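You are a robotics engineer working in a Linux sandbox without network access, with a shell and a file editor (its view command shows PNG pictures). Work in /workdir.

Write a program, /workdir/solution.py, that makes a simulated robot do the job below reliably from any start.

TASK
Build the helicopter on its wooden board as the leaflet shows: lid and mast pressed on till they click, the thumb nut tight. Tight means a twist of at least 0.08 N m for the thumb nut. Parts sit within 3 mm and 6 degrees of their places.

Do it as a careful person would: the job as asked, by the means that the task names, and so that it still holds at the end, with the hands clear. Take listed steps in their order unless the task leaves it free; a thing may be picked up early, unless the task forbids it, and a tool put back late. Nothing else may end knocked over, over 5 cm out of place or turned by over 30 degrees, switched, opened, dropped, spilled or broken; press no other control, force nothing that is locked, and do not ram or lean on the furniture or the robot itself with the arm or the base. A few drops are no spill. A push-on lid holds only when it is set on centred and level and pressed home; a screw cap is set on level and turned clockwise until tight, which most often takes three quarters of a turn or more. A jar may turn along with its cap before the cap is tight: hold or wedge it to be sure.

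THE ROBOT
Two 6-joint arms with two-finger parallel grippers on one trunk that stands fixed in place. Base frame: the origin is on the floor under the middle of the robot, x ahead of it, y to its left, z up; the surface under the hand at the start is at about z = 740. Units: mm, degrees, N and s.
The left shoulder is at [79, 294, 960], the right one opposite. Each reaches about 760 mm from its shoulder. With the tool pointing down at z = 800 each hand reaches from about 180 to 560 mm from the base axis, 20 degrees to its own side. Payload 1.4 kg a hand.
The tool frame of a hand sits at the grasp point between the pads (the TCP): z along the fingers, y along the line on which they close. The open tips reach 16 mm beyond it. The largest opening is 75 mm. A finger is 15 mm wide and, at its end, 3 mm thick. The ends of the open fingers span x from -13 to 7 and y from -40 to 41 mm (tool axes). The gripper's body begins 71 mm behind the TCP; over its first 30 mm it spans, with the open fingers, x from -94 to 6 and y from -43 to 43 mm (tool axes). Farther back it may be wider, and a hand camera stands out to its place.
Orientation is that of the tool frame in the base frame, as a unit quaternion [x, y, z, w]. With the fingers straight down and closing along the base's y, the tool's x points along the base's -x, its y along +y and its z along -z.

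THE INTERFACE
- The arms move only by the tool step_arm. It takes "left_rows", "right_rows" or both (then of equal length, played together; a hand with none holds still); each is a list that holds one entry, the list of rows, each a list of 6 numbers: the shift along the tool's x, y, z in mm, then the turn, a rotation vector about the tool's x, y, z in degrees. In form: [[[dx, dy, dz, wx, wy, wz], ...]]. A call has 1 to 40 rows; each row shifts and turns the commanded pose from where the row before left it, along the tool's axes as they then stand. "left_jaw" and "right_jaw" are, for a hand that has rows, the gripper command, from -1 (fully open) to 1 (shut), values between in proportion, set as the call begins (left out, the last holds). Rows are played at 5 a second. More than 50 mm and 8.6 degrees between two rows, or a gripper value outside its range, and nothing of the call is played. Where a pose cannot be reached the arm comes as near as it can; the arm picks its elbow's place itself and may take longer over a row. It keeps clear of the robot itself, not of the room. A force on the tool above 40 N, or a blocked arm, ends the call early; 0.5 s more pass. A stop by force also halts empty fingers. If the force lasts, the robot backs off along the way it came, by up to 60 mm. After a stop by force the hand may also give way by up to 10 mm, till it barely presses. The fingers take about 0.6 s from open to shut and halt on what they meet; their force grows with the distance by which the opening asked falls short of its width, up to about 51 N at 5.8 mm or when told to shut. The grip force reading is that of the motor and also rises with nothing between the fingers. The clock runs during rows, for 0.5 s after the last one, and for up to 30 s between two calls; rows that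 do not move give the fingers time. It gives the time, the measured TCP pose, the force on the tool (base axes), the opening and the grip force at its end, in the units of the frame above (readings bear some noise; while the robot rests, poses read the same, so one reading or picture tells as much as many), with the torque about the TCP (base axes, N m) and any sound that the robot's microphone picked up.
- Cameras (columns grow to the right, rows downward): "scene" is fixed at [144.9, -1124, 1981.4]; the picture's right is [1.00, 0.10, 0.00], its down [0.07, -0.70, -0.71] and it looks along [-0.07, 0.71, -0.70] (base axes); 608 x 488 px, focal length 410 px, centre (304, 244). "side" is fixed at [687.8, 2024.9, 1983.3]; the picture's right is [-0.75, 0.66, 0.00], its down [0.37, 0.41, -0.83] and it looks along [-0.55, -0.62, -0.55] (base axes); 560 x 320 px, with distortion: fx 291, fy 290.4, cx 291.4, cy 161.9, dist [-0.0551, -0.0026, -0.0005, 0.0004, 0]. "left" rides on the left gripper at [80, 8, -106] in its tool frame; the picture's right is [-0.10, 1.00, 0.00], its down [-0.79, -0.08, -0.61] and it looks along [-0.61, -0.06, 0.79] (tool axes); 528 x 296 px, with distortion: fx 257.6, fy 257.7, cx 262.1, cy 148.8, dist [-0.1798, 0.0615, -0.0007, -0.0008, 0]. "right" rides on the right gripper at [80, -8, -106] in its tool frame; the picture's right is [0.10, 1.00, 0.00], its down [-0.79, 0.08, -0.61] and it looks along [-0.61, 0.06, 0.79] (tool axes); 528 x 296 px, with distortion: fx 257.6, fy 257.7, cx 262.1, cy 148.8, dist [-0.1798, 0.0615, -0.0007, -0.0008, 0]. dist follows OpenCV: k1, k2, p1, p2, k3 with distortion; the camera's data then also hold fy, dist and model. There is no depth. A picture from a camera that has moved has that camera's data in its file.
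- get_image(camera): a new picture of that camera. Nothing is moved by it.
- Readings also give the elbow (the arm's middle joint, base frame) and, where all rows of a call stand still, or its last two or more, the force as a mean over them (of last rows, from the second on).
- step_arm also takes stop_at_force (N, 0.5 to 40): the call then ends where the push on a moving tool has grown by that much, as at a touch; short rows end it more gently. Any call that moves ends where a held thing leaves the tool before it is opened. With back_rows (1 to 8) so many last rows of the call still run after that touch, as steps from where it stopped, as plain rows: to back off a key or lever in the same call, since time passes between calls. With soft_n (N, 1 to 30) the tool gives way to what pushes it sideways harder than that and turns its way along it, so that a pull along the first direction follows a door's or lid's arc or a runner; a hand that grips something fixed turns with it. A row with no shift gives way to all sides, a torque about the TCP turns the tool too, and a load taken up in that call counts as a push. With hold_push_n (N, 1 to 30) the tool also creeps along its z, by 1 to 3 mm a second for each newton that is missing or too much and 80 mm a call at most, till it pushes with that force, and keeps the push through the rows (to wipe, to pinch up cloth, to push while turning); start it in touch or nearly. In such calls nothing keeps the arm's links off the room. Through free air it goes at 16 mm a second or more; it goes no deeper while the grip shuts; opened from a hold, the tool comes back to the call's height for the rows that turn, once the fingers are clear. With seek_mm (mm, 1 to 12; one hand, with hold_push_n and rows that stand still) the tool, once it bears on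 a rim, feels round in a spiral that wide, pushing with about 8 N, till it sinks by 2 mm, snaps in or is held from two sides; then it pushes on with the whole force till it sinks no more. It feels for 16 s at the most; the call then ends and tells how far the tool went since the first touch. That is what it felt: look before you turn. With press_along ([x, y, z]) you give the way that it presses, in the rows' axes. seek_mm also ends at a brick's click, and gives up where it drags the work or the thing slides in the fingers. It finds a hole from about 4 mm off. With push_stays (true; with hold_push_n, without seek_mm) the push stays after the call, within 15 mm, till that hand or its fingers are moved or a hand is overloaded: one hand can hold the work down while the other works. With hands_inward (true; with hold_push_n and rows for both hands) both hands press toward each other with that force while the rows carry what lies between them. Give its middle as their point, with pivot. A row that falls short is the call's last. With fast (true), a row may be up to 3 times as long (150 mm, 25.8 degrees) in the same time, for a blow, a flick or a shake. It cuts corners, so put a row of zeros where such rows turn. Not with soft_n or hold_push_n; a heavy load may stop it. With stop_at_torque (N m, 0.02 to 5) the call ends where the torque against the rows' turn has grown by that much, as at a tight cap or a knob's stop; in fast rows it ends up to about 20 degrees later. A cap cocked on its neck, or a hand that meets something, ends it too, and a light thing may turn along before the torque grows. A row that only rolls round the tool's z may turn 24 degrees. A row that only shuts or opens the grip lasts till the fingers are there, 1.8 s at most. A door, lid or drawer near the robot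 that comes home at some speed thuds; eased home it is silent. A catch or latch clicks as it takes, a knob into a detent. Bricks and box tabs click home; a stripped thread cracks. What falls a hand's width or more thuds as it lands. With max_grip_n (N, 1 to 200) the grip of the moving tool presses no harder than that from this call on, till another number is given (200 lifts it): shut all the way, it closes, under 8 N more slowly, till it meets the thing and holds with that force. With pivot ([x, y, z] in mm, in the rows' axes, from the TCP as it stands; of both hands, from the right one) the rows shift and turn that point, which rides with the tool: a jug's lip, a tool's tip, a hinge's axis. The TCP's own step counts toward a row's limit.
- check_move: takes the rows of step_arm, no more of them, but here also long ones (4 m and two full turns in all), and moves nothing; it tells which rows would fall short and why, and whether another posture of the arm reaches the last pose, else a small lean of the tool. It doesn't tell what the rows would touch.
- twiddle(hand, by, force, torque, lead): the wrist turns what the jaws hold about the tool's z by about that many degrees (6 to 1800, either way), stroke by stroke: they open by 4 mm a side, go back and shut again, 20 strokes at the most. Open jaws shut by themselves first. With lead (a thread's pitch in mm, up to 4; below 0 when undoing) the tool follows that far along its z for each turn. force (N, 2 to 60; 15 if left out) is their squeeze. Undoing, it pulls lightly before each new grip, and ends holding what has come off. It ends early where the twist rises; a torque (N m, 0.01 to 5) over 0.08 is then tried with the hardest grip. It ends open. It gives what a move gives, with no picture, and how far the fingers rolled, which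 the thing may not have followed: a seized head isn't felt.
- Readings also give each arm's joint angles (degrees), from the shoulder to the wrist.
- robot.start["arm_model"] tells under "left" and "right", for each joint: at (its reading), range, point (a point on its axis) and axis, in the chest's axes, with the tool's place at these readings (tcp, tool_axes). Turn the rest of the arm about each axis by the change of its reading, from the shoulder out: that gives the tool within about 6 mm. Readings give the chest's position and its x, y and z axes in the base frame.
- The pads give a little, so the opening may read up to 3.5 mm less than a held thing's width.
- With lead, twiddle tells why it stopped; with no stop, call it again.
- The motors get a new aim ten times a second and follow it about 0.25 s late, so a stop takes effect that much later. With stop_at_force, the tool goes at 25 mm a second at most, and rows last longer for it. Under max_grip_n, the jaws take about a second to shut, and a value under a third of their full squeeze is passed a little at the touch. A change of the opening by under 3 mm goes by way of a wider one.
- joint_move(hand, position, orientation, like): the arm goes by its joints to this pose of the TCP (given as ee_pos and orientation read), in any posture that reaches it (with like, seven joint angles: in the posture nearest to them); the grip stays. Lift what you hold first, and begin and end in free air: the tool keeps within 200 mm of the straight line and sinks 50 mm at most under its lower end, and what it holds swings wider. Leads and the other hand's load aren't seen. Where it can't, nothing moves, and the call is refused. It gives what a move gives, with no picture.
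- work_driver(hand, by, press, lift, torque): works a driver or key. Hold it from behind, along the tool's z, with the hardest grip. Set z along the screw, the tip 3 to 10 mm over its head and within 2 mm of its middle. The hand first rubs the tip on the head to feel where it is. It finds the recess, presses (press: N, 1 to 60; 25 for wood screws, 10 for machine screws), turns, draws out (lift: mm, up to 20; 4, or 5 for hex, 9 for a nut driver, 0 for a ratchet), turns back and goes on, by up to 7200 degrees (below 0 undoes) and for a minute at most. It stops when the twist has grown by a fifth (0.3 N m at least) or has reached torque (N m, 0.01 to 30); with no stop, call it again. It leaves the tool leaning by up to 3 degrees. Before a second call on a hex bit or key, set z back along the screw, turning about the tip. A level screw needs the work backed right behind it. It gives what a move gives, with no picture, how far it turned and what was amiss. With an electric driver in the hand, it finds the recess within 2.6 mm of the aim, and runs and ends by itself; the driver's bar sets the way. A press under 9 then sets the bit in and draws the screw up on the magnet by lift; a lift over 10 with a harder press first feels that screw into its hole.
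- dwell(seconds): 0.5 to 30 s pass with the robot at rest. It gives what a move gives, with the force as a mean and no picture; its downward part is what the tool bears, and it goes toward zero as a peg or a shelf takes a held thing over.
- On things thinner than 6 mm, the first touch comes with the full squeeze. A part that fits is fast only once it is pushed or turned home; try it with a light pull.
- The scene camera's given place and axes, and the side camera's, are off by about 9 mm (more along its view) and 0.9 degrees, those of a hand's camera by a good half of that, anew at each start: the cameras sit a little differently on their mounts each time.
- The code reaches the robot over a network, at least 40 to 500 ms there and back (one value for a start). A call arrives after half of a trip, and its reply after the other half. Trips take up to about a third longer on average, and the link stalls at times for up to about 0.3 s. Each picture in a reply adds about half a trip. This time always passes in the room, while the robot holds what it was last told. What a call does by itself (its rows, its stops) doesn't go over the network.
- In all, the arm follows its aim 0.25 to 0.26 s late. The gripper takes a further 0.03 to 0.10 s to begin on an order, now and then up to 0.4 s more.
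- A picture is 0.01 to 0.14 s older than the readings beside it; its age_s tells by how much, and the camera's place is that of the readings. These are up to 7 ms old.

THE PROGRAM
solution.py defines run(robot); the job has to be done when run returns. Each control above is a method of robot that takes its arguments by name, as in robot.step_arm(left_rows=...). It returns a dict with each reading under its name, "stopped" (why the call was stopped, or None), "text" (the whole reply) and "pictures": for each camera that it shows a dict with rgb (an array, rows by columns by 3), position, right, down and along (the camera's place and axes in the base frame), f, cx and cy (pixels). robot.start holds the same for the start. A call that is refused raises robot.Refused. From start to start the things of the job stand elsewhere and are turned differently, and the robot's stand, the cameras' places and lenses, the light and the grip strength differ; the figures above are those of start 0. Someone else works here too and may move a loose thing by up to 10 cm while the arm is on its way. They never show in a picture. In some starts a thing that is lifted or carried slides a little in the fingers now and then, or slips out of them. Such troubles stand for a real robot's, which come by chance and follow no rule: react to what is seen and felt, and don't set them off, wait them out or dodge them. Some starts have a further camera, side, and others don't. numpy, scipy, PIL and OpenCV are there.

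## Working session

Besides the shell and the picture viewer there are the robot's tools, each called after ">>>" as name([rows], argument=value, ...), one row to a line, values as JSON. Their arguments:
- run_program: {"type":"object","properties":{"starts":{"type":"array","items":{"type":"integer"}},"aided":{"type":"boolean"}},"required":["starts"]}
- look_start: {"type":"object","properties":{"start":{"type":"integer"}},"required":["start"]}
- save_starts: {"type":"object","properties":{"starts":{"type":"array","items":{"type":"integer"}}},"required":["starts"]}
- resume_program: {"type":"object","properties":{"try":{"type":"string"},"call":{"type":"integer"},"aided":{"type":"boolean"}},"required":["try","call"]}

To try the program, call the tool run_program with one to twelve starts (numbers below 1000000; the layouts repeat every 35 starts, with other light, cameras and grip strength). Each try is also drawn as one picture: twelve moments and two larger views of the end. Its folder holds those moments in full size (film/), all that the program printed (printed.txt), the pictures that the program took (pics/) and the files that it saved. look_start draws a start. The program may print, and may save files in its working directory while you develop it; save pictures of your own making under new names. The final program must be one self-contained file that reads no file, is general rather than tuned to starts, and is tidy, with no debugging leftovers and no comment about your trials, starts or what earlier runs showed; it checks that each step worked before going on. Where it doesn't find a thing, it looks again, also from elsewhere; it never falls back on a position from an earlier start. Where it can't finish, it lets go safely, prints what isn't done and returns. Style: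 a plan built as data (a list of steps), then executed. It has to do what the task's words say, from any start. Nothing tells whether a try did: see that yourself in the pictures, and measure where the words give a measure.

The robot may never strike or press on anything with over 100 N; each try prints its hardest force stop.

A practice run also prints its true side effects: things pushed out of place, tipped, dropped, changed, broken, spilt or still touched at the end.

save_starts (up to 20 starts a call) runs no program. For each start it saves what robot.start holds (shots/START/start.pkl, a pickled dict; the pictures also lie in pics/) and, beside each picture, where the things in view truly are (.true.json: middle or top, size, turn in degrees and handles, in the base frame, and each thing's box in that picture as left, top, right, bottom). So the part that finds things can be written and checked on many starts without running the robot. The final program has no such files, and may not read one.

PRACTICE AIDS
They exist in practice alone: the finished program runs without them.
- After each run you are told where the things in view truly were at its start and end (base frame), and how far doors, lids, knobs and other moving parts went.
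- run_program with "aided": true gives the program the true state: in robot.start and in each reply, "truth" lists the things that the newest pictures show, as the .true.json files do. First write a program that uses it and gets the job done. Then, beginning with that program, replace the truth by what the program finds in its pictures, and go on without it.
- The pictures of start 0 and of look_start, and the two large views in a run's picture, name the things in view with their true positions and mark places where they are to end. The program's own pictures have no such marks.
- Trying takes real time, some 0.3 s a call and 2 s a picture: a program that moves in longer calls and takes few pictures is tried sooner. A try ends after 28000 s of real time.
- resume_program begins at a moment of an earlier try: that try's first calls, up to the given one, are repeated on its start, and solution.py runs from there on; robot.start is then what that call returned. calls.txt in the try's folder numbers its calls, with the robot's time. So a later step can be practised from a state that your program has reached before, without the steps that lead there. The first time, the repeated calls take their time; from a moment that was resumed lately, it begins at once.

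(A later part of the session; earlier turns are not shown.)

```bash
cd /workdir; ls; wc -l src/*.py; cat src/k_skills.py
```

```text
old
pics
runs
shots
solution.py
src
start0
tmp
tools
   103 src/a_geom.py
   143 src/b_shape.py
   187 src/c_vision.py
   186 src/d_parts.py
    88 src/e_kin.py
   171 src/f_world.py
   168 src/g_arm.py
   198 src/h_bench.py
   220 src/i_route.py
   220 src/j_find.py
   374 src/k_skills.py
    55 src/l_main.py
  2113 total
# ---------------------------------------------------------------- handling parts


def check_grip(arm):
    """Makes sure that the jaws still hold their load."""
    if not -4.5 < arm.opening - arm.hold.width < 2.5:
        thing, arm.load = arm.load, None
        thing.ride(thing.room)
        thing.known, thing.match = False, 0.0
        raise Trouble(f"the {thing.name} is not in the jaws, which stand at {arm.opening:.1f} mm")


def look_at_load(bench, arm, *watchers, roll=1.2):
    """Finds how the load sits in the jaws; it may have slid."""
    thing = arm.load
    check_grip(arm)
    pad = inv(thing.local) @ pose(PAD)
    spindle = pad[:3, 3], pad[:3, :3] @ arm.hold.spindle
    thing.loosen((0.3, 0.05, 0.3, 0.2, 0.5, 0.2), pad)
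    thing.unroll(roll * (thing.kind.period > 0), *spindle)
    found = [bench.look(eye, thing)[0] for eye in (arm, *watchers)]
    if False in found:
        thing.loosen((3, 0.2, 3, 2, 8, 2), pad)
        thing.unroll(10 * (thing.kind.period > 0), *spindle)
        found = [bench.fit(eye, thing) for eye in (arm, *watchers)]
    return True in found


def take(bench, hold, thing):
    """Takes a thing from where it rests, or from the other hand."""
    arm, giver, planned, on_peg = hold.arm, bench.holding(thing), thing.T, thing.parent is bench.holder
    bench.travel(arm, backed(thing.T @ hold.grasp, APPROACH), hold.width + PICK_SLACK)
    for distance in (18, 6):
        if giver:
            look_at_load(bench, giver)
        found, = bench.look(arm, thing)
        if found is False or norm(thing.T[:3, 3] - planned[:3, 3]) > 25:
            arm.glide(backed(arm.tool.T, 30 * (distance < 18)))
            thing.match = bench.holder.match = 0.0
            raise Trouble(f"the {thing.name} is not where it was")
        arm.glide(backed(thing.T @ hold.grasp, distance))
    arm.settle(thing.T @ hold.grasp)
    arm.jaws(0)
    if not -4.5 < arm.opening - hold.width < 2.5:
        width = arm.opening
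        arm.jaws(hold.width + PICK_SLACK)
        arm.glide(backed(arm.tool.T, APPROACH))
        thing.match = bench.holder.match = 0.0
        raise Trouble(f"the jaws missed the {thing.name} and stood at {width:.1f} mm")
    pad = hold.grasp @ pose(PAD)
    thing.ride(arm.tool)
    thing.loosen((0.7, 1.5, 0.7, 1.5, 1.5, 1.5), pad)
    thing.pin(arm.tool, inv(hold.grasp), (3, 0.25, 3, 1, 4, 1), pad)
    arm.load, arm.hold = thing, hold
    if giver:
        let_go(giver, PICK_SLACK)
    elif on_peg:
        draw_off(bench, arm)
    else:
        arm.glide(raised(arm.tool.T, thing.lift), 5)
    look_at_load(bench, arm, roll=5)


def draw_off(bench, arm):
    """Draws a leg off its peg. If the holder comes along, it is set down again and let go."""
    leg, holder, start = arm.load, bench.holder, arm.tool.T
    on_holder = inv(holder.T) @ leg.T
    arm.wiggle(start, 20)
    for _ in range(2):
        holder.loosen((0.7, 0.7, 0, 0, 0, 0.5))
        if bench.look(arm, holder)[0] is not False and arm.tool.T[2, 3] - start[2, 3] > 14:
            arm.glide(raised(start, leg.lift), 5)
            return
        arm.wiggle(raised(start, 20), 0.1, 4)
    arm.glide(start, 3, learn=0)
    let_go(arm, PICK_SLACK)
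    leg.put(holder, on_holder, (0.4, 0.4, 0.3, 0.5, 0.5, 1.5))
    holder.loosen((5, 5, 0, 0, 0, 4))
    bench.look(arm, holder)
    raise Trouble("the leg did not come off its peg")


def let_go(arm, slack):
    """Opens the jaws and draws them back."""
    thing, arm.load = arm.load, None
    if thing.parent is arm.tool:
        thing.ride(thing.room)
    arm.jaws(arm.hold.width + slack)
    arm.glide(backed(arm.tool.T, APPROACH), 6)


def set_down(bench, arm, T):
    """Stands the load on the table."""
    thing = arm.load
    bench.travel(arm, raised(T, 25) @ inv(thing.local))
    look_at_load(bench, arm)
    arm.glide(raised(T, 6) @ inv(thing.local))
    arm.glide(raised(T, -1.5) @ inv(thing.local), 3, learn=0)
    x, y, _ = thing.T[:3, 3]
    yaw = yaw_of(thing.T)
    let_go(arm, PICK_SLACK)
    thing.lies_at(flat(x, y, TABLE, yaw), 2.5, 4)
    bench.look(arm, thing)


def press(bench, arm, clicks, seat):
    """Pushes straight down, the harder bit by bit, until so many catches hold. The seat gives the tool's pose at the touch."""
    for force in range(4, 33, 4):
        if bench.latched() < clicks:
            arm.bear_down(seat(), force)
    arm.bear_down(seat(), 0)
    arm.tool.read(arm.q, 2.0)
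    return bench.latched() >= clicks


class Fitting:
    """The putting of an arm's load into its place."""

    def __init__(self, bench, hold, step, base):
        self.bench, self.arm, self.thing, self.drop = bench, hold.arm, hold.arm.load, hold.drop
        self.step, self.base = step, base
        self.watchers, self.aside = [], np.zeros(3)
        self.thing.rename(flat(0, 0, 0, -hold.spin))

    def tool_at(self, height):
        return shifted(self.base.T @ self.step.at, self.aside + height * self.base.T[:3, 2]) @ inv(self.thing.local)

    def miss(self):
        """How far the part is from its place: shift and turn in the place's axes, taken at its socket."""
        socket = pose(self.thing.kind.socket * UP)
        miss = gap(shifted(self.base.T @ self.step.at, self.aside) @ socket, self.thing.T @ socket)
        return miss * np.r_[np.ones(5), self.thing.kind.period > 0]

    def go(self, height, stride=3.0, **options):
        self.arm.glide(self.tool_at(height), stride, **options)

    def look(self):
        look_at_load(self.bench, self.arm, *self.watchers)

    def approach(self):
        """Brings the part over its place, and the other hand's camera to the side of it."""
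        bench, arm, depth = self.bench, self.arm, self.step.depth
        bench.travel(arm, self.tool_at(depth + HOVER))
        self.look()
        watcher, joint = bench.other(arm), apply(self.base.T @ self.step.at, (0, 0, depth + self.thing.kind.socket))
        sweep = [body for T in (self.tool_at(depth), self.tool_at(self.drop), backed(self.tool_at(self.drop), APPROACH))
                 for body in gripper(T, WIDEST) + arm.links(arm.tool.readings_for(T))]
        if not watcher.load and bench.watch(watcher, joint, [self.base, self.thing], joint - arm.camera.T[:3, 3], sweep):
            self.watchers = [watcher]
            bench.look(watcher, self.base, self.thing)

    def align(self):
        """Centres the part just above its first touch. The last steps all lead down, which keeps the joints' play on one side."""
        depth = self.step.depth
        for above in (13, 8, 4.5):
            self.go(depth + above, 4)
            if above < 10:
                self.look()
        for tolerance in (0.7, 0.8, 1.0, 1.2, 1.5):
            self.go(depth + 2)
            if norm(self.miss()[:2]) < tolerance:
                break
            self.go(depth + 9, 8, learn=0)
            self.go(depth + 5, learn=0.3)

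    def lower(self, end):
        """Lowers the part in short steps, to the end height or until it is held up. Tells the height it got to."""
        arm, height, free = self.arm, self.step.depth + 2, self.arm.force[2]
        while height > end:
            entering = height > self.step.depth - 7
            heights = np.linspace(height, max(end, height - (2 if entering else 9)), 2 if entering else 4)[1:]
            arm.play([arm.tool.readings_for(self.tool_at(h)) for h in heights], learn=0)
            height = heights[-1]
            lag = self.miss()[2] - height
            if lag > 4.5 or (lag > 2 and arm.force[2] - free > 4.5):
                break
        return self.miss()[2]

    def enter(self):
        """Gets the part into its guide and down to where it is let go. Where it is held up, it is tried a little aside."""
        depth, end = self.step.depth, self.drop or -2
        for aside in ((0, 0), (0, 0), (1.1, 0), (-0.55, 1), (-0.55, -1)):
            self.aside = np.r_[aside, 0.0]
            self.align()
            height = self.lower(end)
            while end + 5 < height < depth - 4:
                self.arm.wiggle(self.tool_at(height - 2), max(end + 2 - height, -12))
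                before, height = height, self.miss()[2]
                if height > before - 3:
                    break
            if height < min(depth - min(3.5, depth / 2), max(end + 5, self.step.drop + 4)):
                self.look()
                if norm(self.miss()[:2]) < 4 and self.miss()[2] < depth - min(2, depth / 3):
                    self.aside = np.zeros(3)
                    return
            print(f"The {self.thing.name} was held up {height:.1f} mm above its place.")
            if height < depth - 2:
                self.arm.wiggle(self.tool_at(height), depth + 3 - height)
            self.go(depth + 17, 5)
            self.arm.tool.read(self.arm.q, 2.0)
        self.go(self.step.depth + HOVER)
        raise Trouble(f"the {self.thing.name} does not go in")

    def confirm(self):
        """Looks whether the part, let go, sits in its place."""
        bench, thing, step = self.bench, self.thing, self.step
        thing.put(self.base, step.at, (0.7, 0.7, 3 + self.drop / 2, 1.5, 1.5, 3 if thing.kind.period else 0))
        found = [bench.look(eye, thing)[0] for eye in (self.arm, *self.watchers)]
        miss = self.miss()
        if True not in found or norm(miss[:3]) > 2.6 or norm(miss[3:5]) > 4:
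            raise Trouble(f"the {thing.name} does not sit in its place")
        thing.pin(self.base, step.at, (0.6, 0.6, 0.4, 0.5, 0.5, 10))
        thing.built = True

    def run(self):
        self.approach()
        self.enter()
        if self.step.clicks and not press(self.bench, self.arm, self.step.clicks, lambda: self.tool_at(max(self.miss()[2] - 1, 0))):
            print(f"The {self.thing.name} has not clicked.")
        let_go(self.arm, RELEASE_SLACK)
        self.confirm()


class Screwing:
    """The turning of the nut on the mast. The hand leans toward its shoulder and swings round the mast, stroke by stroke."""
    OPENING, TWIST = 40.0, 0.13

    def __init__(self, bench, step):
        self.bench, self.step, self.nut, self.mast = bench, step, bench.named(step.part)[0], bench.named(step.base)[0]
        _, self.arm, self.lean, self.headings = min((self.longest_stroke(arm, lean) for arm in bench.arms for lean in range(0, 55, 9)),
                                                    key=lambda stroke: stroke[0])
        if len(self.headings) < 5:
            raise Trouble("the nut cannot be reached for turning")

    def tool_at(self, heading, lean, sink=0.0):
        return flat(*apply(self.nut.T, (0, 0, 9 - sink)), heading) @ pose(R=turn((0, -lean, 0)) @ DOWN) @ pose(-PAD)

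    def longest_stroke(self, arm, lean):
        """A cost, and the headings in clockwise order, of an arm's best stroke at a lean."""
        headings, fixtures = np.arange(180, -180, -4), self.bench.fixtures(self.nut)
        tools = np.array([self.tool_at(heading, lean) for heading in headings])
        margins = arm.chain.margin(arm.tool.roughly_for(tools))
        free = [margin > 9 and arm.room_at(T, self.OPENING, fixtures, reach=3) > 1.5 for margin, T in zip(margins, tools)]
        stroke = max((list(run) for good, run in itertools.groupby(range(len(free)), free.__getitem__) if good), key=len, default=[])
        while len(stroke) > 29:
            stroke.pop(0 if margins[stroke[0]] < margins[stroke[-1]] else -1)
        return lean / 6 - len(stroke), arm, lean, headings[stroke]

    def swing(self, headings, sink=0.0, **options):
        return self.arm.play([self.arm.tool.readings_for(self.tool_at(h, self.lean, sink)) for h in headings], **options)

    def look(self):
        """Tells how far the nut has yet to go down."""
        for leeway in ((0.15, 0.15, 0.6, 0.1, 0.1, 0), (3, 3, 3, 2, 2, 0)):
            self.nut.loosen(leeway)
            if self.bench.look(self.arm, self.nut)[0]:
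                return (inv(self.mast.T @ self.step.at) @ self.nut.T)[2, 3]
        raise Trouble("the nut is not on the mast")

    def grip(self, force):
        self.arm.settle(self.tool_at(self.headings[0], self.lean), 1.0)
        self.arm.play([], 0, rest=7, learn=0, max_grip_n=force)
        if not -4.5 < self.arm.opening - 28 < 2.5:
            raise Trouble(f"the jaws missed the nut and stood at {self.arm.opening:.1f} mm")

    def stroke(self, force):
        """Grips the nut, turns it, lets go and swings back. Tells whether it withstood the twist."""
        arm = self.arm
        self.grip(force)
        stopped = self.swing(self.headings[1:], 0.5, learn=0, stop_at_torque=self.TWIST)
        arm.play([], self.OPENING, rest=3, learn=0)
        heading = yaw_of(arm.tool.T @ inv(self.tool_at(0, self.lean)))
        self.swing([h for h in self.headings[::2][::-1] if h > heading] or self.headings[:1])
        return stopped is not None

    def turn_home(self):
        """Turns the nut until it has withstood the twist three times in a row. A grip that slips there is made firmer."""
        force, stops = 16, 0
        for _ in range(3600 // np.ptp(self.headings) + 6):
            left = self.look()
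            stops = stops + 1 if self.stroke(force) else 0
            if stops == 3 and left < 2.5:
                return
            force = min(force + 3 * (left < 0.5 and not stops), 28)
        raise Trouble("the nut does not come tight")

    def run(self):
        bench, arm = self.bench, self.arm
        bench.park(bench.other(arm))
        bench.travel(arm, backed(self.tool_at(self.headings[0], self.lean), APPROACH), self.OPENING)
        try:
            self.look()
            arm.glide(backed(self.tool_at(self.headings[0], self.lean), 8))
            self.turn_home()
            if bench.latched() < self.step.clicks:
                self.grip(40)
                if not press(bench, arm, self.step.clicks, lambda: self.tool_at(self.headings[0], self.lean, 1)):
                    print("A catch has not clicked again.")
        finally:
            arm.jaws(self.OPENING)
            arm.glide(backed(arm.tool.T, APPROACH), 6)


def tighten(bench, step):
    Screwing(bench, step).run()
    return True


def pass_on(bench, thing, hold, place, takeover):
    """Brings a thing to a place where it can be grasped anew."""
    thing.relays += 1
    if thing.kind.stands:
        set_down(bench, hold.arm, place)
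    else:
        bench.travel(hold.arm, place @ inv(thing.local))
        take(bench, takeover, thing)


def locate(bench, thing):
    """Makes sure that it is known where a thing lies, and how it is turned."""
    root = bench.holder if thing.parent is bench.holder else thing
    if root.match < MATCHED and not bench.holding(thing):
        find(bench, root)
    if not thing.oriented:
        orient(bench, thing)


def choose(bench, step, goal):
    """The part for a step: the one in hand, or else the nearest."""
    spare = [t for t in bench.named(step.part) if not t.built]
    thing = min(spare, key=lambda t: (not bench.holding(t), not t.known, norm(t.T[:3, 3] - goal[:3, 3])))
    locate(bench, thing)
    return thing


def build(bench, step):
    """Makes one move toward a step's end: takes the part, passes it on, or fits it. Tells whether the step is done."""
    base, = bench.named(step.base)
    goal = base.T @ step.at
    thing = choose(bench, step, goal)
    hold, place, takeover = next_move(bench, thing, step, goal)
    try:
        if hold.arm.load is not thing:
            aim = thing.T @ hold.grasp
            take(bench, hold, thing)
        elif place is None:
            aim = goal @ flat(0, 0, 0, hold.spin) @ hold.grasp
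            Fitting(bench, hold, step, base).run()
        if place is not None:
            aim = place @ hold.grasp
            pass_on(bench, thing, hold, place, takeover)
    except Trouble:
        hold.arm.failures.append(aim)
        raise
    return thing.built


def lay_out(bench, step):
    """Moves a part that the rotors would later put out of reach. Tells whether none such is left."""
    poses, coming = {"board": bench.board.T}, []
    for earlier in [*itertools.takewhile(lambda other: other is not step, ASSEMBLY), step]:
        poses[earlier.part] = poses[earlier.base] @ earlier.at
        coming.append((KINDS[earlier.part].shape, poses[earlier.part]))
    for thing in sorted(bench.named(step.part), key=lambda t: not bench.holding(t)):
        locate(bench, thing)
        hold, place, takeover = next_move(bench, thing, step, poses[step.part], coming[:-1])
        if place is not None:
            if hold.arm.load is not thing:
                take(bench, hold, thing)
            pass_on(bench, thing, hold, place, takeover)
            return False
    return True
```

```bash
cd /workdir; cat src/l_main.py; cat src/j_find.py
```

```text
# ---------------------------------------------------------------- the plan

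# A part goes to the pose `at` in the frame of its base. It first touches `depth` mm above that, and may slide the last `drop` mm.
# It is pressed on till `clicks` catches hold in all.
Step = collections.namedtuple("Step", "part base at depth drop clicks", defaults=(0, 0))

ASSEMBLY = [
    Step("fuselage", "board", flat(0, 0, CRADLE_FLOOR, 90), 8),
    Step("cell", "fuselage", flat(11.8, 0, 4), 40, 20),
    Step("cell", "fuselage", flat(-11.8, 0, 4), 40, 20),
    Step("lid", "fuselage", flat(0, 0, 38), 15, 0, 1),
    *(Step("leg", "lid", flat(0, 0, 0, yaw) @ flat(PEG_RADIUS, 0, -60), 13, 6) for yaw in (-45, -135, 45, 135)),
    Step("mast", "lid", flat(0, 0, 22, -90), 14, 0, 2),
    Step("red rotor", "mast", flat(0, 0, 32, -75), 92, 30),
    Step("spacer", "mast", flat(0, 0, 48), 76, 30),
    Step("blue rotor", "mast", flat(0, 0, 64, 35), 60, 30),
    Step("spacer", "mast", flat(0, 0, 80), 44, 25),
    Step("panel", "mast", flat(0, 0, 96), 28, 12),
    Step("nut", "mast", flat(0, 0, 120), 4),
]
PLAN = [
    *((lay_out, step) for step in ASSEMBLY[-4:]),
    *((build, step) for step in ASSEMBLY),
    (tighten, Step("nut", "mast", flat(0, 0, 112.6), 0, 0, 2)),
]


def carry_out(bench, action, step):
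    troubles = 0
    for _ in range(16):
        try:
            if action(bench, step):
                return True
        except Trouble as trouble:
            print(f"Trouble: {trouble}.")
            troubles += 1
            if troubles > 4:
                break
    return False


def run(robot):
    bench = Bench(robot)
    survey(bench)
    for number, (action, step) in enumerate(PLAN):
        if not carry_out(bench, action, step) and action is not lay_out:
            print("Not done:", ", ".join(left.part for _, left in PLAN[number:]))
            break
    else:
        print("The helicopter is built.")
    for arm in bench.arms:
        try:
            bench.park(arm)
        except Trouble as trouble:
            print(f"Trouble: {trouble}.")
# ---------------------------------------------------------------- finding things

HUES = {"red": (-10, 10), "orange": (6, 23), "wood": (22, 40), "yellow": (35, 60), "green": (110, 150), "blue": (205, 235)}
SEARCHED = np.array([[165.0, -660.0], [850.0, 660.0]])
CLUTTER = (Shape([], [box(1000, 1600, 0, 125, 660)], skin=50.0), pose(TABLE * UP))  # where things not yet found may stand
HINTED, FOUND, SURE = 0.36, 0.49, 0.58  # how well a shape matches a picture


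def table_grid(stride, area=SEARCHED):
    return np.mgrid[area[0, 0]:area[1, 0]:stride, area[0, 1]:area[1, 1]:stride, TABLE:TABLE + 1].reshape(3, -1).T


class Scan:
    """A picture, made ready for a search for things that stand on the table."""

    def __init__(self, view, screens):
        self.view, self.screens, self.open = view, [], np.ones(view.rgb.shape[:2], bool)
        low, high = view.rgb.min(2), view.rgb.max(2)
        white = np.median(view.rgb[(low > 0.8 * high) & (high >= np.percentile(high, 55)) | (high == high.max())], axis=0)
        hue, saturation, value = cv2.split(cv2.cvtColor((view.rgb / white).astype(np.float32), cv2.COLOR_RGB2HSV))
        self.colours = {name: (np.abs(wrap(hue - (a + b) / 2)) < (b - a) / 2) & (saturation > 0.28) & (value > 0.22)
                        for name, (a, b) in HUES.items()}
        busy, pale = cv2.GaussianBlur(view.edge_map(0).max(0), (0, 0), 7) > 0.025, (saturation < 0.2) & (value > 0.42)
        self.colours.update(pale=pale, light=pale & busy & (value > 0.6), dim=(saturation < 0.3) & busy & (value < 0.9),
                            dark=(saturation < 0.45) & (value < 0.5))
        self.cover(screens)

    def cover(self, screens):
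        """Leaves out what lies behind the screens."""
        view = self.view
        pixels = np.mgrid[1:view.size[1]:3, 1:view.size[0]:3][::-1].transpose(1, 2, 0)
        hidden = view.hidden(view.on_plane(pixels, TABLE + 2), screens).reshape(pixels.shape[:2]).astype(np.uint8)
        self.open &= cv2.resize(cv2.dilate(hidden, np.ones((3, 3))), tuple(view.size), interpolation=cv2.INTER_NEAREST) == 0
        self.screens += screens

    def pixels(self, P):
        """The columns and rows of points, and which of them show."""
        uv = self.view.project(P)
        u, v = np.moveaxis(np.clip(uv + 0.5, 0, self.view.size - 1).astype(np.int32), -1, 0)
        return u, v, self.view.inside(uv) & self.open[v, u]

    def colour_share(self, marks, places, R):
        """For a thing at each of the places, the least share of any of its marks that has the right colour."""
        shares = [np.ones(len(places))]
        for colour, points in marks:
            u, v, shown = self.pixels(places[:, None] + points @ R.T)
            shares.append(np.where(shown, self.colours[colour][v, u], 0.55).mean(1))
        return np.min(shares, axis=0)

    def edge_strength(self, kind, places, R, reach):
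        """For a thing at each of the places, how clear the edges on its top are, and which of them show."""
        P, tangent = kind.shape.P[kind.probes] @ R.T, kind.shape.tangent[kind.probes] @ R.T
        u, v, shown = self.pixels(places[:, None] + P)
        middles = places[:, None] + P.mean(0)
        C, run = apply(inv(self.view.T), middles), tangent @ self.view.T[:3, :3]
        run = run[:, :2] - run[:, 2:] * C[..., :2] / C[..., 2:]
        layer = np.round(np.arctan2(run[..., 0], -run[..., 1]) * 8 / np.pi).astype(int) % 8
        return self.view.edge_map(reach)[layer, v, u], shown

    def proposals(self, kind):
        """The few poses on the table at which the picture looks most like a kind of thing."""
        radius = np.linalg.norm(kind.shape.corners[:, :2], axis=1).max()
        stride, reach = (2.0, 0) if radius < 15 else (3.0, 1) if radius < 70 else (5.0, 2)
        places = table_grid(stride)
        places = places[self.view.inside(self.view.project(places))]
        places = places[self.colour_share(kind.marks[:1], places, np.eye(3)) > 0.7]
        rows = [np.zeros((0, 4))]
        for yaw in np.linspace(0, kind.period, int(np.radians(kind.period) * radius / stride / 1.4) + 1, endpoint=False):
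            R = turn((0, 0, yaw))
            share = self.colour_share(kind.marks[1:], places, R)
            strength, shown = self.edge_strength(kind, places[share > 0.58], R, reach)
            scores = np.where(shown, strength, 0.1).mean(1) + 0.1 * share[share > 0.58]
            rows.append(np.c_[scores, places[share > 0.58, :2], np.full(len(scores), yaw)])
        rows = np.vstack(rows)
        for _ in range(4):
            if len(rows):
                _, x, y, yaw = rows[rows[:, 0].argmax()]
                yield flat(x, y, TABLE, yaw)
                alike = np.abs(wrap(rows[:, 3] - yaw, kind.period or 360)) < 30
                rows = rows[~alike | (np.hypot(rows[:, 1] - x, rows[:, 2] - y) > 15)]

    def verify(self, kind, T, slant):
        """Fits a proposal, given how far the camera may be slanted."""
        sight = np.r_[kind.shape.middle - (inv(T) @ self.view.T)[:3, 3], 0, 0, 0]
        doubt = np.diag([2.0, 2.0, 1.0, 1 + slant, 1 + slant, 3.0]) ** 2 + np.outer(sight, sight) * (0.015 + 0.015 * slant) ** 2
        fit = Fit(self.view, kind.shape, T, doubt, self.screens)
        place, R = fit.T[None, :3, 3], fit.T[:3, :3]
        if self.edge_strength(kind, place, R, 0)[1].mean() < kind.showing or self.colour_share(kind.marks, place, R) < 0.6 or fit.seen < 20:
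            fit.match = 0.0
        return T, fit

    def finds(self, kind, slant):
        """The proposals with their fits, the best first. Each is tried against the turned pose that looks almost the same."""
        tried = [max((self.verify(kind, T @ other, slant) for other in (np.eye(4), *kind.lookalikes)), key=lambda pair: pair[1].match)
                 for T in self.proposals(kind)]
        return sorted((pair for pair in tried if pair[1].match > HINTED), key=lambda pair: -pair[1].match)

    def sheet_scores(self, places, yaw):
        """How much brighter than its surroundings the leaflet's rim would be at each of the places."""
        light, sides = cv2.GaussianBlur(np.log(self.view.rgb.min(2) + 20), (0, 0), 1), []
        for inset in (6, -8):
            rim = [(210 - inset) * side * Y + height * SHEET_UP for side in (1, -1) for height in range(15, 200, 30)]
            rim += [y * Y + inset * SHEET_UP for y in range(-195, 196, 30)]
            u, v, shown = self.pixels(places[:, None] + apply(flat(0, 0, 2, yaw), rim))
            sides.append(np.where(shown, light[v, u], np.nan))
        return np.nan_to_num(np.clip(sides[0] - sides[1], -0.15, 0.15)).mean(1)


def overlap(shape, T, thing):
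    """Whether a shape at a pose would be where a thing is."""
    D = inv(T) @ thing.T
    return min(shape.distance(apply(D, [thing.shape.middle]), 10), thing.shape.distance(apply(inv(D), [shape.middle]), 10)) < 6


def accept(bench, arm, name, T, fit):
    """Takes a find for one of the things of that name, unless it contradicts better ones."""
    ousted = [t for t in bench.resting(bench.leaflet) if overlap(KINDS[name].shape, T, t)]
    peers = [t for t in bench.unsure(name) if t.match < fit.match]
    if not peers or any(t.built or t.match >= fit.match for t in ousted):
        return
    thing = min(peers, key=lambda t: (t not in ousted, t.match, not t.known or norm(t.T[:3, 3] - T[:3, 3]) > 130, t.known))
    for other in ousted:
        other.known, other.match = False, 0.0
    thing.lies_at(T, 60, 10)
    thing.take_in(arm.camera, fit)
    thing.oriented = name != "mast"


def discover(bench, arm):
    """Takes a picture, and searches it for the things whose places are not sure."""
    bench.look(arm)
    view, names = arm.view, [name for name, kind in KINDS.items() if kind.marks and bench.unsure(name)]
    scan = Scan(view, bench.robot_screens(arm, arm.tool.T, arm.opening))
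    covered = [t for t in bench.things if t is bench.leaflet or t.parent is bench.holder]
    for name in names:
        view.T = arm.camera.T
        sure = [t for t in bench.resting(*covered) if t.built or t.match >= SURE]
        scan.cover([(t.shape, t.T, 1.0) for t in sure])
        covered += sure
        slant = np.sqrt(np.diag(arm.camera.doubt(bench.room))[3:].min())
        pegs = tuple(round(t.local[1, 3], 1) for t in bench.things if t.parent is bench.holder)
        for T, fit in scan.finds(rack(pegs) if name == "holder" else KINDS[name], slant):
            if fit.match >= FOUND:
                accept(bench, arm, name, T, fit)
            else:
                bench.hints[name].append((fit.match, *T[:3, 3]))
    view.T = arm.camera.T
    return scan


def find(bench, thing):
    """Looks for a thing: where it was last, where pictures have hinted at it, and then all over the table."""
    spots = [thing.T[:3, 3]] * (2 if thing.T[2, 3] else 0) + [np.array(hint[1:]) for hint in sorted(bench.hints.pop(thing.name, []))[:-4:-1]]
    middle = (spots + [SEARCHED.mean(0)])[0][:2]
    spots += sorted(table_grid(200, SEARCHED + [[90, 160], [0, 0]]), key=lambda spot: norm(spot[:2] - middle))
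    for spot in spots:
        spot = np.r_[spot[:2], TABLE]
        for arm in sorted(bench.arms, key=lambda arm: -arm.outward * spot[1]):
            if not arm.load and bench.watch(arm, spot, [], arm.view.T[:3, 2], [CLUTTER], (275, 340, 400, 470), (34, 48, 62)):
                discover(bench, arm)
                break
        if thing.match > HINTED:
            return
    raise Trouble(f"the {thing.name} is nowhere to be seen")


def orient(bench, mast):
    """Finds how the mast's square socket is turned, which shows only from low down, and best from nearly in front of a side."""
    socket, across = apply(mast.T, (0, 0, 8)), np.zeros(3)
    for doubt in (None, 5):
        arm = next((arm for arm in sorted(bench.arms, key=lambda arm: -arm.outward * socket[1])
                    if bench.watch(arm, socket, [mast], across, [], (150, 185, 225, 275, 340), (8, 14, 20, 26))), None)
        if arm is None:
            break
        if not bench.look(arm, mast)[0]:
            mast.match = 0.0
            return
        arm.view.T, screens = arm.camera.T, bench.screens(arm, mast, arm.tool.T, arm.opening)
        poses = [mast.T @ flat(0, 0, 0, yaw) for yaw in (range(-6, 7, 3) if doubt else range(-45, 45, 9))]
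        fit = max((Fit(arm.view, MAST_FOOT, T, np.diag([0.5, 0.5, 0.5, 0.3, 0.3, 4]) ** 2, screens, T) for T in poses), key=lambda fit: fit.match)
        mast.rename(flat(0, 0, 0, yaw_of(inv(mast.T) @ fit.T)))
    mast.oriented = True


# Where a left tool stands to look over its half of the table: x, y, z, heading, and lean away from the shoulder.
OUTLOOKS = [(340, 130, 960, -25, 0), (430, 80, 940, -25, 12), (215, 130, 935, -60, -10), (440, 300, 960, 0, 8),
            (225, 300, 940, 0, -16), (370, 470, 955, 15, 3), (190, 460, 940, 55, -12)]


def outlook(arm, x, y, z, heading, lean):
    return pose((x, y * arm.outward, z), turn((0, 0, heading * arm.outward)) @ turn((0, -lean, 0)) @ DOWN)


def survey(bench):
    """Looks over the table with both hands' cameras, and finds all things."""
    scans = []
    for arm in bench.arms:
        bench.park(arm)
        bench.learn_mount(arm)
    for arm in bench.arms:
        for number, place in enumerate(OUTLOOKS):
            opening = WIDEST if number < 2 else 0
            path = bench.path(arm, outlook(arm, *place), opening)
            if path:
                bench.follow(arm, path, opening)
                if opening:
                    bench.learn_mount(arm)
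                scans.append(discover(bench, arm))
        bench.park(arm)
    places, yaws = table_grid(8, np.array([[450, -400], [880, 300]])), range(-14, 15, 2)
    scores = np.array([sum(scan.sheet_scores(places, yaw) for scan in scans if scan.view.T[0, 2] > 0.4) for yaw in yaws])
    yaw, place = np.unravel_index(scores.argmax(), scores.shape)
    bench.leaflet.lies_at(flat(*places[place], yaws[yaw]), 0, 0)
    for thing in bench.things:
        if thing.kind.marks and thing.match < HINTED:
            with contextlib.suppress(Trouble):
                find(bench, thing)
    bench.note_spread()
```

```bash
cd /workdir; cat src/g_arm.py src/h_bench.py
```

```text
# ---------------------------------------------------------------- arms


class Trouble(Exception):
    """Something did not go as planned."""


def reading(reply, hand):
    return pose(reply[hand + "_ee_pos"], Rotation.from_quat(reply[hand + "_orientation"]).as_matrix())


def camera_pose(picture):
    return pose(picture["position"], Rotation.from_matrix(np.c_[picture["right"], picture["down"], picture["along"]]).as_matrix())


class Arm:
    """An arm with its gripper and camera. It aims at true poses, by way of the joint readings that they take."""

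    def __init__(self, robot, room, hand, sounds):
        start = robot.start
        self.robot, self.hand, self.chain, self.sounds = robot, hand, Chain(start, hand), sounds
        self.command, self.lead = reading(start, hand), np.zeros(6)  # the lead is what the command needs over the reading
        self.in_step = True  # whether the robot's own commanded pose is known to be this one
        self.tool = Tool(room, self.chain, self.chain.inverse(self.command))
        self.mount = inv(self.command) @ camera_pose(start["pictures"][hand])
        self.camera = Frame(self.tool, self.mount, (3.5, 3.5, 6, 0.5, 0.5, 0.5))
        self.view = View(start["pictures"][hand], self.camera.T)
        self.opening, self.load, self.hold = start[hand + "_gripper_width"], None, None
        self.force = np.array(start[hand + "_ft_force"])
        self.failures = []  # tool poses at which a grasp or a fit has failed
        self.outward = np.sign(self.chain.point[0, 1])
        self.home = pose((270, 440 * self.outward, 1010), turn((0, 0, 35 * self.outward)) @ DOWN)

    @property
    def q(self):
        return self.tool.q

    def read(self, T):
        q = self.chain.inverse(T)
        if not np.isnan(q).any():
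            self.tool.read(q)

    def call(self, control, **arguments):
        """Calls one of the robot's controls, and counts the catches that are heard to snap in or pop open."""
        try:
            reply = getattr(self.robot, control)(**arguments)
        except self.robot.Refused as refusal:
            self.command, self.in_step = self.chain.forward(self.q), False
            raise Trouble(f"a call was refused: {refusal}") from refusal
        self.sounds.update({sound: str(reply.get("heard")).count(sound) for sound in ("snap", "pop")})
        return reply

    def picture(self):
        picture = self.call("get_image", camera=self.hand)["pictures"][self.hand]
        self.read(camera_pose(picture) @ inv(self.mount))
        self.view = View(picture, self.camera.T)
        return self.view

    def play(self, path, opening=None, rest=1, learn=0.6, **options):
        """Commands joint readings, one for each row. In free air it learns from where the arm comes to rest."""
        if not (self.chain.margin(np.reshape(path, (-1, 6))) > -3).all():
            raise Trouble(f"the {self.hand} arm cannot reach")
        if opening is not None:
            options[self.hand + "_jaw"] = float(np.clip(1 - 2 * opening / WIDEST, -1, 1))
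        rows = []
        for q in path:
            start, self.command = self.command, self.chain.forward(q) @ step_of(self.lead)
            count = int((np.linalg.norm(gap(start, self.command).reshape(2, 3), axis=1) / (49, 8.4)).max()) + 1
            poses = [blend(start, self.command, k / count) for k in range(count + 1)]
            rows += [gap(A, B).tolist() for A, B in zip(poses, poses[1:])]
        rows += [[0.0] * 6] * rest
        for first in range(0, len(rows), 40):
            reply = self.call("step_arm", **{self.hand + "_rows": [rows[first:first + 40]]}, **options)
            now = reading(reply, self.hand)
            self.read(now)
            self.opening, self.force = reply[self.hand + "_gripper_width"], np.array(reply[self.hand + "_ft_force"])
            short = next((value for key, value in reply.items() if "out of reach" in key), None)
            if short or reply["stopped"] or "seek_mm" in options:
                self.command, self.lead, self.in_step = now, np.zeros(6), False
                if short or not options.keys() & {"seek_mm", "stop_at_torque"}:
                    raise Trouble(f"the {self.hand} arm was stopped: {short or reply['stopped']}")
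                return reply["stopped"]
        lag = gap(now, self.command)
        if learn and not self.in_step:
            self.command, self.in_step = now, norm(self.force) < 8
        elif learn and (norm(lag[:3]) > 12 or norm(lag[3:]) > 4):
            self.in_step = False
            raise Trouble(f"the {self.hand} arm is held back by {norm(lag[:3]):.0f} mm")
        else:
            self.lead += learn * (lag - self.lead)

    def steer(self, stops, pace=1.0, **options):
        """Goes by way of joint readings, easing into and out of each."""
        path = []
        for here, there in zip([self.q, *stops], stops):
            if not self.chain.margin(there) > -3:
                raise Trouble(f"the {self.hand} arm cannot reach")
            line = [self.chain.forward(here + s * (there - here)) for s in np.linspace(0, 1, 7)]
            steps = np.array([gap(A, B) for A, B in zip(line, line[1:])]).reshape(6, 2, 3)
            count = int(np.ceil(max((6 * np.linalg.norm(steps, axis=2) / (42, 7.5)).max(), np.abs(there - here).max() / 8) / pace))
            speeds = np.r_[0.3, 0.7, np.ones(count - 2), 0.7, 0.3] if count > 1 else np.ones(1)
            path += [here + s * (there - here) for s in np.cumsum(speeds) / speeds.sum()]
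        self.lead *= 0.3
        self.play(path, **options)

    def glide(self, T, stride=8.0, **options):
        """Moves the tool in a straight line, by so many millimetres for each row."""
        start, miss = self.tool.T, gap(self.tool.T, T)
        count = int(max(norm(miss[:3]), 3 * norm(miss[3:])) / stride) + 1
        self.play([self.tool.readings_for(blend(start, T, (k + 1) / count)) for k in range(count)], **options)

    def settle(self, T, within=1.2):
        """Glides to a pose, and nudges the tool if its pads come to rest too far off. It eases off what it comes down on."""
        free, lead = self.force[2], self.lead.copy()
        for _ in range(3):
            if norm(apply(self.tool.T, PAD) - apply(T, PAD)) > within or norm(gap(self.tool.T, T)[3:]) > 1.5:
                self.glide(T)
                if self.force[2] - free > 8:
                    self.lead = lead
                    return self.glide(raised(T, self.tool.T[2, 3] - T[2, 3] + 1), learn=0)

    def wiggle(self, start, rise, sway=2.2):
        """Moves up or down from a pose while swaying to all sides, so that a part on a peg or rod does not bind."""
        lean = start[:3, 2] * (1, 1, 0)
        forth = unit(lean + 0.01 * X)
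        sways = [s * sway * way for way in (forth, np.cross(UP, forth)) for s in (1, 0, -1, 0)]
        count = 4 * int(np.ceil(max(abs(rise) / 6, 2)))
        shifts = [rise * (k + 1) / count * UP + np.sign(rise) * 2 * lean + sways[k % 8] for k in range(count)]
        self.play([self.tool.readings_for(shifted(start, d)) for d in shifts], learn=0)

    def bear_down(self, force, *poses):
        """Commands the joints so far past each of the poses that the pads push straight down there with a force."""
        torques = self.chain.torques(self.q, apply(self.tool.T, PAD), -force * UP)
        self.play([self.tool.readings_for(T) + np.degrees(torques / STIFFNESS) for T in poses], learn=0)

    def seek(self, width):
        """Feels round with the load, which stands on a rim, and pushes it lightly into the hole."""
        self.play([], rest=2, hold_push_n=3, seek_mm=width, press_along=(-self.tool.T[2, :3]).tolist())

    def jaws(self, opening, force=200):
        self.play([], opening, rest=4, learn=0, max_grip_n=force)

    def links(self, q):
        shift = self.tool.parent.T @ inv(self.tool.foot)
        return list(zip(self.chain.links, shift @ self.chain.moves(q + self.tool.errors[:6])[1:4]))

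    def bodies(self):
        """All that moves with the arm, as it stands."""
        return gripper(self.tool.T, self.opening) + self.links(self.q) + ([(self.load.shape, self.load.T)] if self.load else [])

    def strain(self, T):
        """A cost for each of a stack of tool poses, which grows toward the ends of the joints' travel."""
        margin = self.chain.margin(self.tool.roughly_for(T))
        return np.where(margin > 5, (np.maximum(24 - margin, 0) / 12) ** 2, np.inf)

    def room_at(self, T, opening, obstacles, load=(), reach=20.0):
        """How much room the arm has, up to the reach, with its tool at a pose. The load is in the tool's frame."""
        q = self.tool.roughly_for(T)
        if not self.chain.margin(q) > -2:
            return -1.0
        hand, links = gripper(T, opening) + [(shape, T @ local) for shape, local in load], self.links(q)
        reach = min(reach, *(apply(P, shape.corners)[:, 2].min() - TABLE for shape, P in hand + links[2:]))
        trunk = [(TRUNK, self.tool.parent.T @ inv(self.tool.foot))]
        for bodies, others in ((hand + links, obstacles), (hand + links[2:], trunk), (hand, links[:1])):
            reach = clearance(bodies, others, reach) if reach > 0 else -1.0
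        return reach


# ---------------------------------------------------------------- looking and travelling

INVENTORY = ["board", "holder", "leaflet", "fuselage", "lid", "mast", "red rotor", "blue rotor", "panel", "nut"] + 2 * ["cell", "spacer"] + 4 * ["leg"]
MATCHED, SURPRISING = 0.3, 40.0
REACHING = np.array([1, 1, 1, 0.6, 0.5, 0.4])  # how far each joint swings the hand, compared with the first


class Bench:
    """Both arms and all things."""

    def __init__(self, robot):
        self.room, self.sounds = Room(), collections.Counter()
        self.arms = [Arm(robot, self.room, hand, self.sounds) for hand in ("left", "right")]
        self.things = [Thing(self.room, name) for name in INVENTORY]
        self.board, self.holder, self.leaflet = self.things[:3]
        self.hints = collections.defaultdict(list)
        for leg, y in zip(self.things[-4:], HOLDER_PEGS):
            leg.put(self.holder, flat(0, y, 0), (0.4, 0.4, 0.2, 0.5, 0.3, 1.5))
            leg.known = True

    def named(self, name):
        return [t for t in self.things if t.name == name]

    def other(self, arm):
        return self.arms[1 - self.arms.index(arm)]

    def latched(self):
        """How many catches have clicked and not popped open again."""
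        return self.sounds["snap"] - self.sounds["pop"]

    def holding(self, thing):
        return next((arm for arm in self.arms if arm.load is thing), None)

    def carrier(self, thing):
        """The holder for a leg that hangs on it, else the thing itself."""
        return self.holder if thing.parent is self.holder else thing

    def placed(self):
        return [t for t in self.things if t.known and (t.parent is not self.holder or self.holder.known)]

    def resting(self, *but):
        return [t for t in self.placed() if t not in but and not self.holding(t)]

    def unsure(self, name):
        return [t for t in self.named(name) if t.match < SURE and not t.built and not self.holding(t)]

    def note_spread(self):
        """Notes how far the things spread in x and y, since the table reaches at least that far."""
        feet = np.vstack([apply(t.T, t.shape.corners[t.shape.corners[:, 2] < 6]) for t in self.resting(self.leaflet)])
        self.spread = np.array([feet.min(0), feet.max(0)])[:, :2]

    def fixtures(self, *but):
        return [(t.shape, t.T) for t in self.resting(*but)]

    def robot_screens(self, arm, T, opening):
        return [(*body, 1.5) for body in gripper(T, opening)[:1] + self.other(arm).bodies()[:5]] + [(BEAM, np.eye(4), 12)]

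    def screens(self, arm, thing, T, opening):
        """All that may hide a thing from the camera of an arm whose tool is at T."""
        return self.robot_screens(arm, T, opening) + [(t.shape, t.T, 0.3) for t in self.placed() if t not in (thing, self.leaflet)]

    def fit(self, arm, thing):
        """Fits a thing in the arm's last picture and takes it in if it matches. None tells that too little of it shows."""
        view, expected = arm.view, thing.T
        view.T = arm.camera.T
        leeway = carry(pose(-thing.shape.middle)) * (0.8, 0.8, 0.8, 0.3, 0.3, 0.5)
        fit = Fit(view, thing.shape, expected, thing.doubt(arm.camera) + leeway @ leeway.T, self.screens(arm, thing, arm.tool.T, arm.opening))
        if fit.seen < 18:
            return None
        if fit.match < MATCHED or fit.surprise > SURPRISING:
            thing.match = 0.0
            return False
        thing.take_in(arm.camera, fit)
        return True

    def study(self, arm, *wanted):
        """Fits the things in the arm's last picture, the best known first. Tells for each wanted one whether it is there."""
        near = [t for t in self.placed() if t is not self.leaflet
                and (t in wanted or norm(t.T[:3, 3] - arm.view.T[:3, 3]) < 400 + t.shape.radius)]
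        found = {t: self.fit(arm, t) for t in sorted(near, key=lambda t: np.trace(t.doubt(self.room)) / t.shape.radius ** 2)}
        return [found.get(t) for t in wanted]

    def look(self, arm, *wanted):
        arm.picture()
        return self.study(arm, *wanted)

    def learn_mount(self, arm):
        """Finds the open fingers in a picture, which tells how the arm's camera sits."""
        arm.picture()
        for _ in range(2):
            arm.view.T = arm.camera.T
            expected = arm.tool.T
            fit = Fit(arm.view, jaws(round(arm.opening)), expected, arm.tool.doubt(arm.camera))
            if fit.match > MATCHED:
                arm.tool.observe(arm.camera, inv(arm.view.T) @ expected, fit.info, fit.pull)
                return

    def path(self, arm, T, opening, spare=18.0):
        """Joint readings by way of which the arm gets to a tool pose with room to spare, or None."""
        obstacles = self.fixtures() + self.other(arm).bodies()
        load = [(arm.load.shape, arm.load.local)] if arm.load else []
        ends, rng = np.array([arm.q, arm.tool.readings_for(T)]), np.random.default_rng(0)
        if not arm.chain.margin(ends[1]) > 0:
            return None
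        rooms = np.array([arm.room_at(arm.tool.at(q), opening, obstacles, load) for q in ends])
        if rooms[1] < 0.5:
            return None

        def free(q):
            needed = min(spare, *(rooms - 1 + np.abs(q - ends).max(1) * spare / 26))
            return needed < 0 or arm.room_at(arm.tool.at(q), opening, obstacles, load, needed) >= needed

        def clear(A, B):
            shares = np.linspace(0, 1, int(np.abs((B - A) * REACHING).max() * 6 / spare) + 3)[1:-1]
            return all(free(A + s * (B - A)) for s in rng.permutation(shares))

        stops = [arm.tool.readings_for(arm.home)] + [np.r_[q[0], -15, 85, 75, 90, q[5]] for q in ends]
        for q in ends:
            tool = arm.tool.at(q)
            inward = unit((arm.chain.point[0] - tool[:3, 3]) * (1, 1, 0))
            stops += [arm.tool.roughly_for(shifted(tool, up * UP + pull * inward)) for up in (35, 90, 170) for pull in (-50, 0, 50, 120)]
            stops += [arm.tool.roughly_for(backed(tool, d)) for d in (50, 120)]
        shares = np.clip(rng.uniform(-0.5, 1.5, (60, 6)), 0, 1)
        stops += list(ends[0] + shares * (ends[1] - ends[0]) + rng.normal((0, -10, -10, 0, 0, 0), 12, (60, 6)))
        stops = np.vstack([ends, *(q for q in stops if arm.chain.margin(q) > 4)])
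        lengths, good = np.linalg.norm((stops[:, None] - stops) * REACHING, axis=2) + 8, {(0, 0), (1, 1)}
        for _ in range(400):
            before, route = dijkstra(lengths, indices=0, return_predecessors=True)[1], [1]
            while route[0] > 0:
                route.insert(0, before[route[0]])
            if route[0] < 0:
                break
            for a, b in [*zip(route, route), *zip(route, route[1:])]:
                if (a, b) in good or (free(stops[a]) if a == b else clear(stops[a], stops[b])):
                    good.add((a, b))
                else:
                    lengths[slice(None) if a == b else a, b] = np.inf
                    break
            else:
                return list(stops[route[1:]])
        return None

    def travel(self, arm, T, opening=None):
        """Takes the tool to a pose through free air; the other arm makes way if it has to."""
        width = arm.opening if opening is None else opening
        path = self.path(arm, T, width)
        if path is None and not self.other(arm).load and T is not arm.home:
            self.park(self.other(arm))
            path = self.path(arm, T, width)
        path = path or self.path(arm, T, width, 8.0)
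        if path is None:
            raise Trouble(f"the {arm.hand} arm finds no free way")
        self.follow(arm, path, opening)

    def follow(self, arm, path, opening):
        """Goes along a path. The jaws move on the way, or at its end if they have no room where it begins."""
        cramped = opening is not None and arm.room_at(arm.tool.T, max(opening, arm.opening), self.fixtures(), reach=4) < 4
        arm.steer(path, 0.7 if arm.load else 1.0, rest=2, opening=None if cramped else opening)
        if cramped:
            arm.jaws(opening)

    def make_way(self, arm, T):
        """Parks an empty arm if it is close to where the other one is to go."""
        other = self.other(arm)
        if not arm.load and clearance(arm.bodies(), gripper(T, WIDEST) + other.links(other.tool.readings_for(T)), 45) < 45:
            self.park(arm)

    def park(self, arm):
        if norm(gap(arm.tool.T, arm.home)) > 30:
            self.travel(arm, arm.home)

    def watch(self, arm, point, subjects, across, keep_off, distances=(185, 225, 275, 340), rises=(12, 22, 34, 48, 62)):
        """Takes an empty hand to where its camera shows the subjects well, looking at a point from across a direction."""
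        view, cameras, costs = copy.copy(arm.view), [], []
        for distance, heading, rise, roll in itertools.product(distances, range(0, 360, 15), rises, (-35, 0, 35)):
            sight = turn((0, 0, heading)) @ turn((0, rise, 0)) @ X
            level = unit(np.cross(UP, sight))
            R = np.c_[level, np.cross(sight, level), sight] @ turn((0, 0, roll)) @ turn((-12, 0, 0))
            cameras.append(pose(point - distance * sight, R))
            costs.append(distance / 90 + 3 * (unit(sight[:2]) @ unit(across[:2])) ** 2 + abs(rise - np.median(rises) + 6) / 30 + abs(roll) / 150)
        tools = np.array(cameras) @ inv(arm.camera.local)
        costs = costs + 0.5 * arm.strain(tools)
        obstacles, best = self.fixtures() + self.other(arm).bodies() + keep_off, []
        for k in np.argsort(costs):
            if costs[k] > min(best, default=(20,))[0]:
                break
            if arm.room_at(tools[k], WIDEST, obstacles, reach=30) >= 25:
                view.T = cameras[k]
                shown = [len(Edges(view, t.shape, t.T, self.screens(arm, t, tools[k], WIDEST), 150).P) for t in subjects]
                best.append((costs[k] + sum(60 / (n + 5) for n in shown), k))
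        for _, k in sorted(best)[:4]:
            path = self.path(arm, tools[k], WIDEST)
            if path:
                self.follow(arm, path, WIDEST)
                return True
        return False
```

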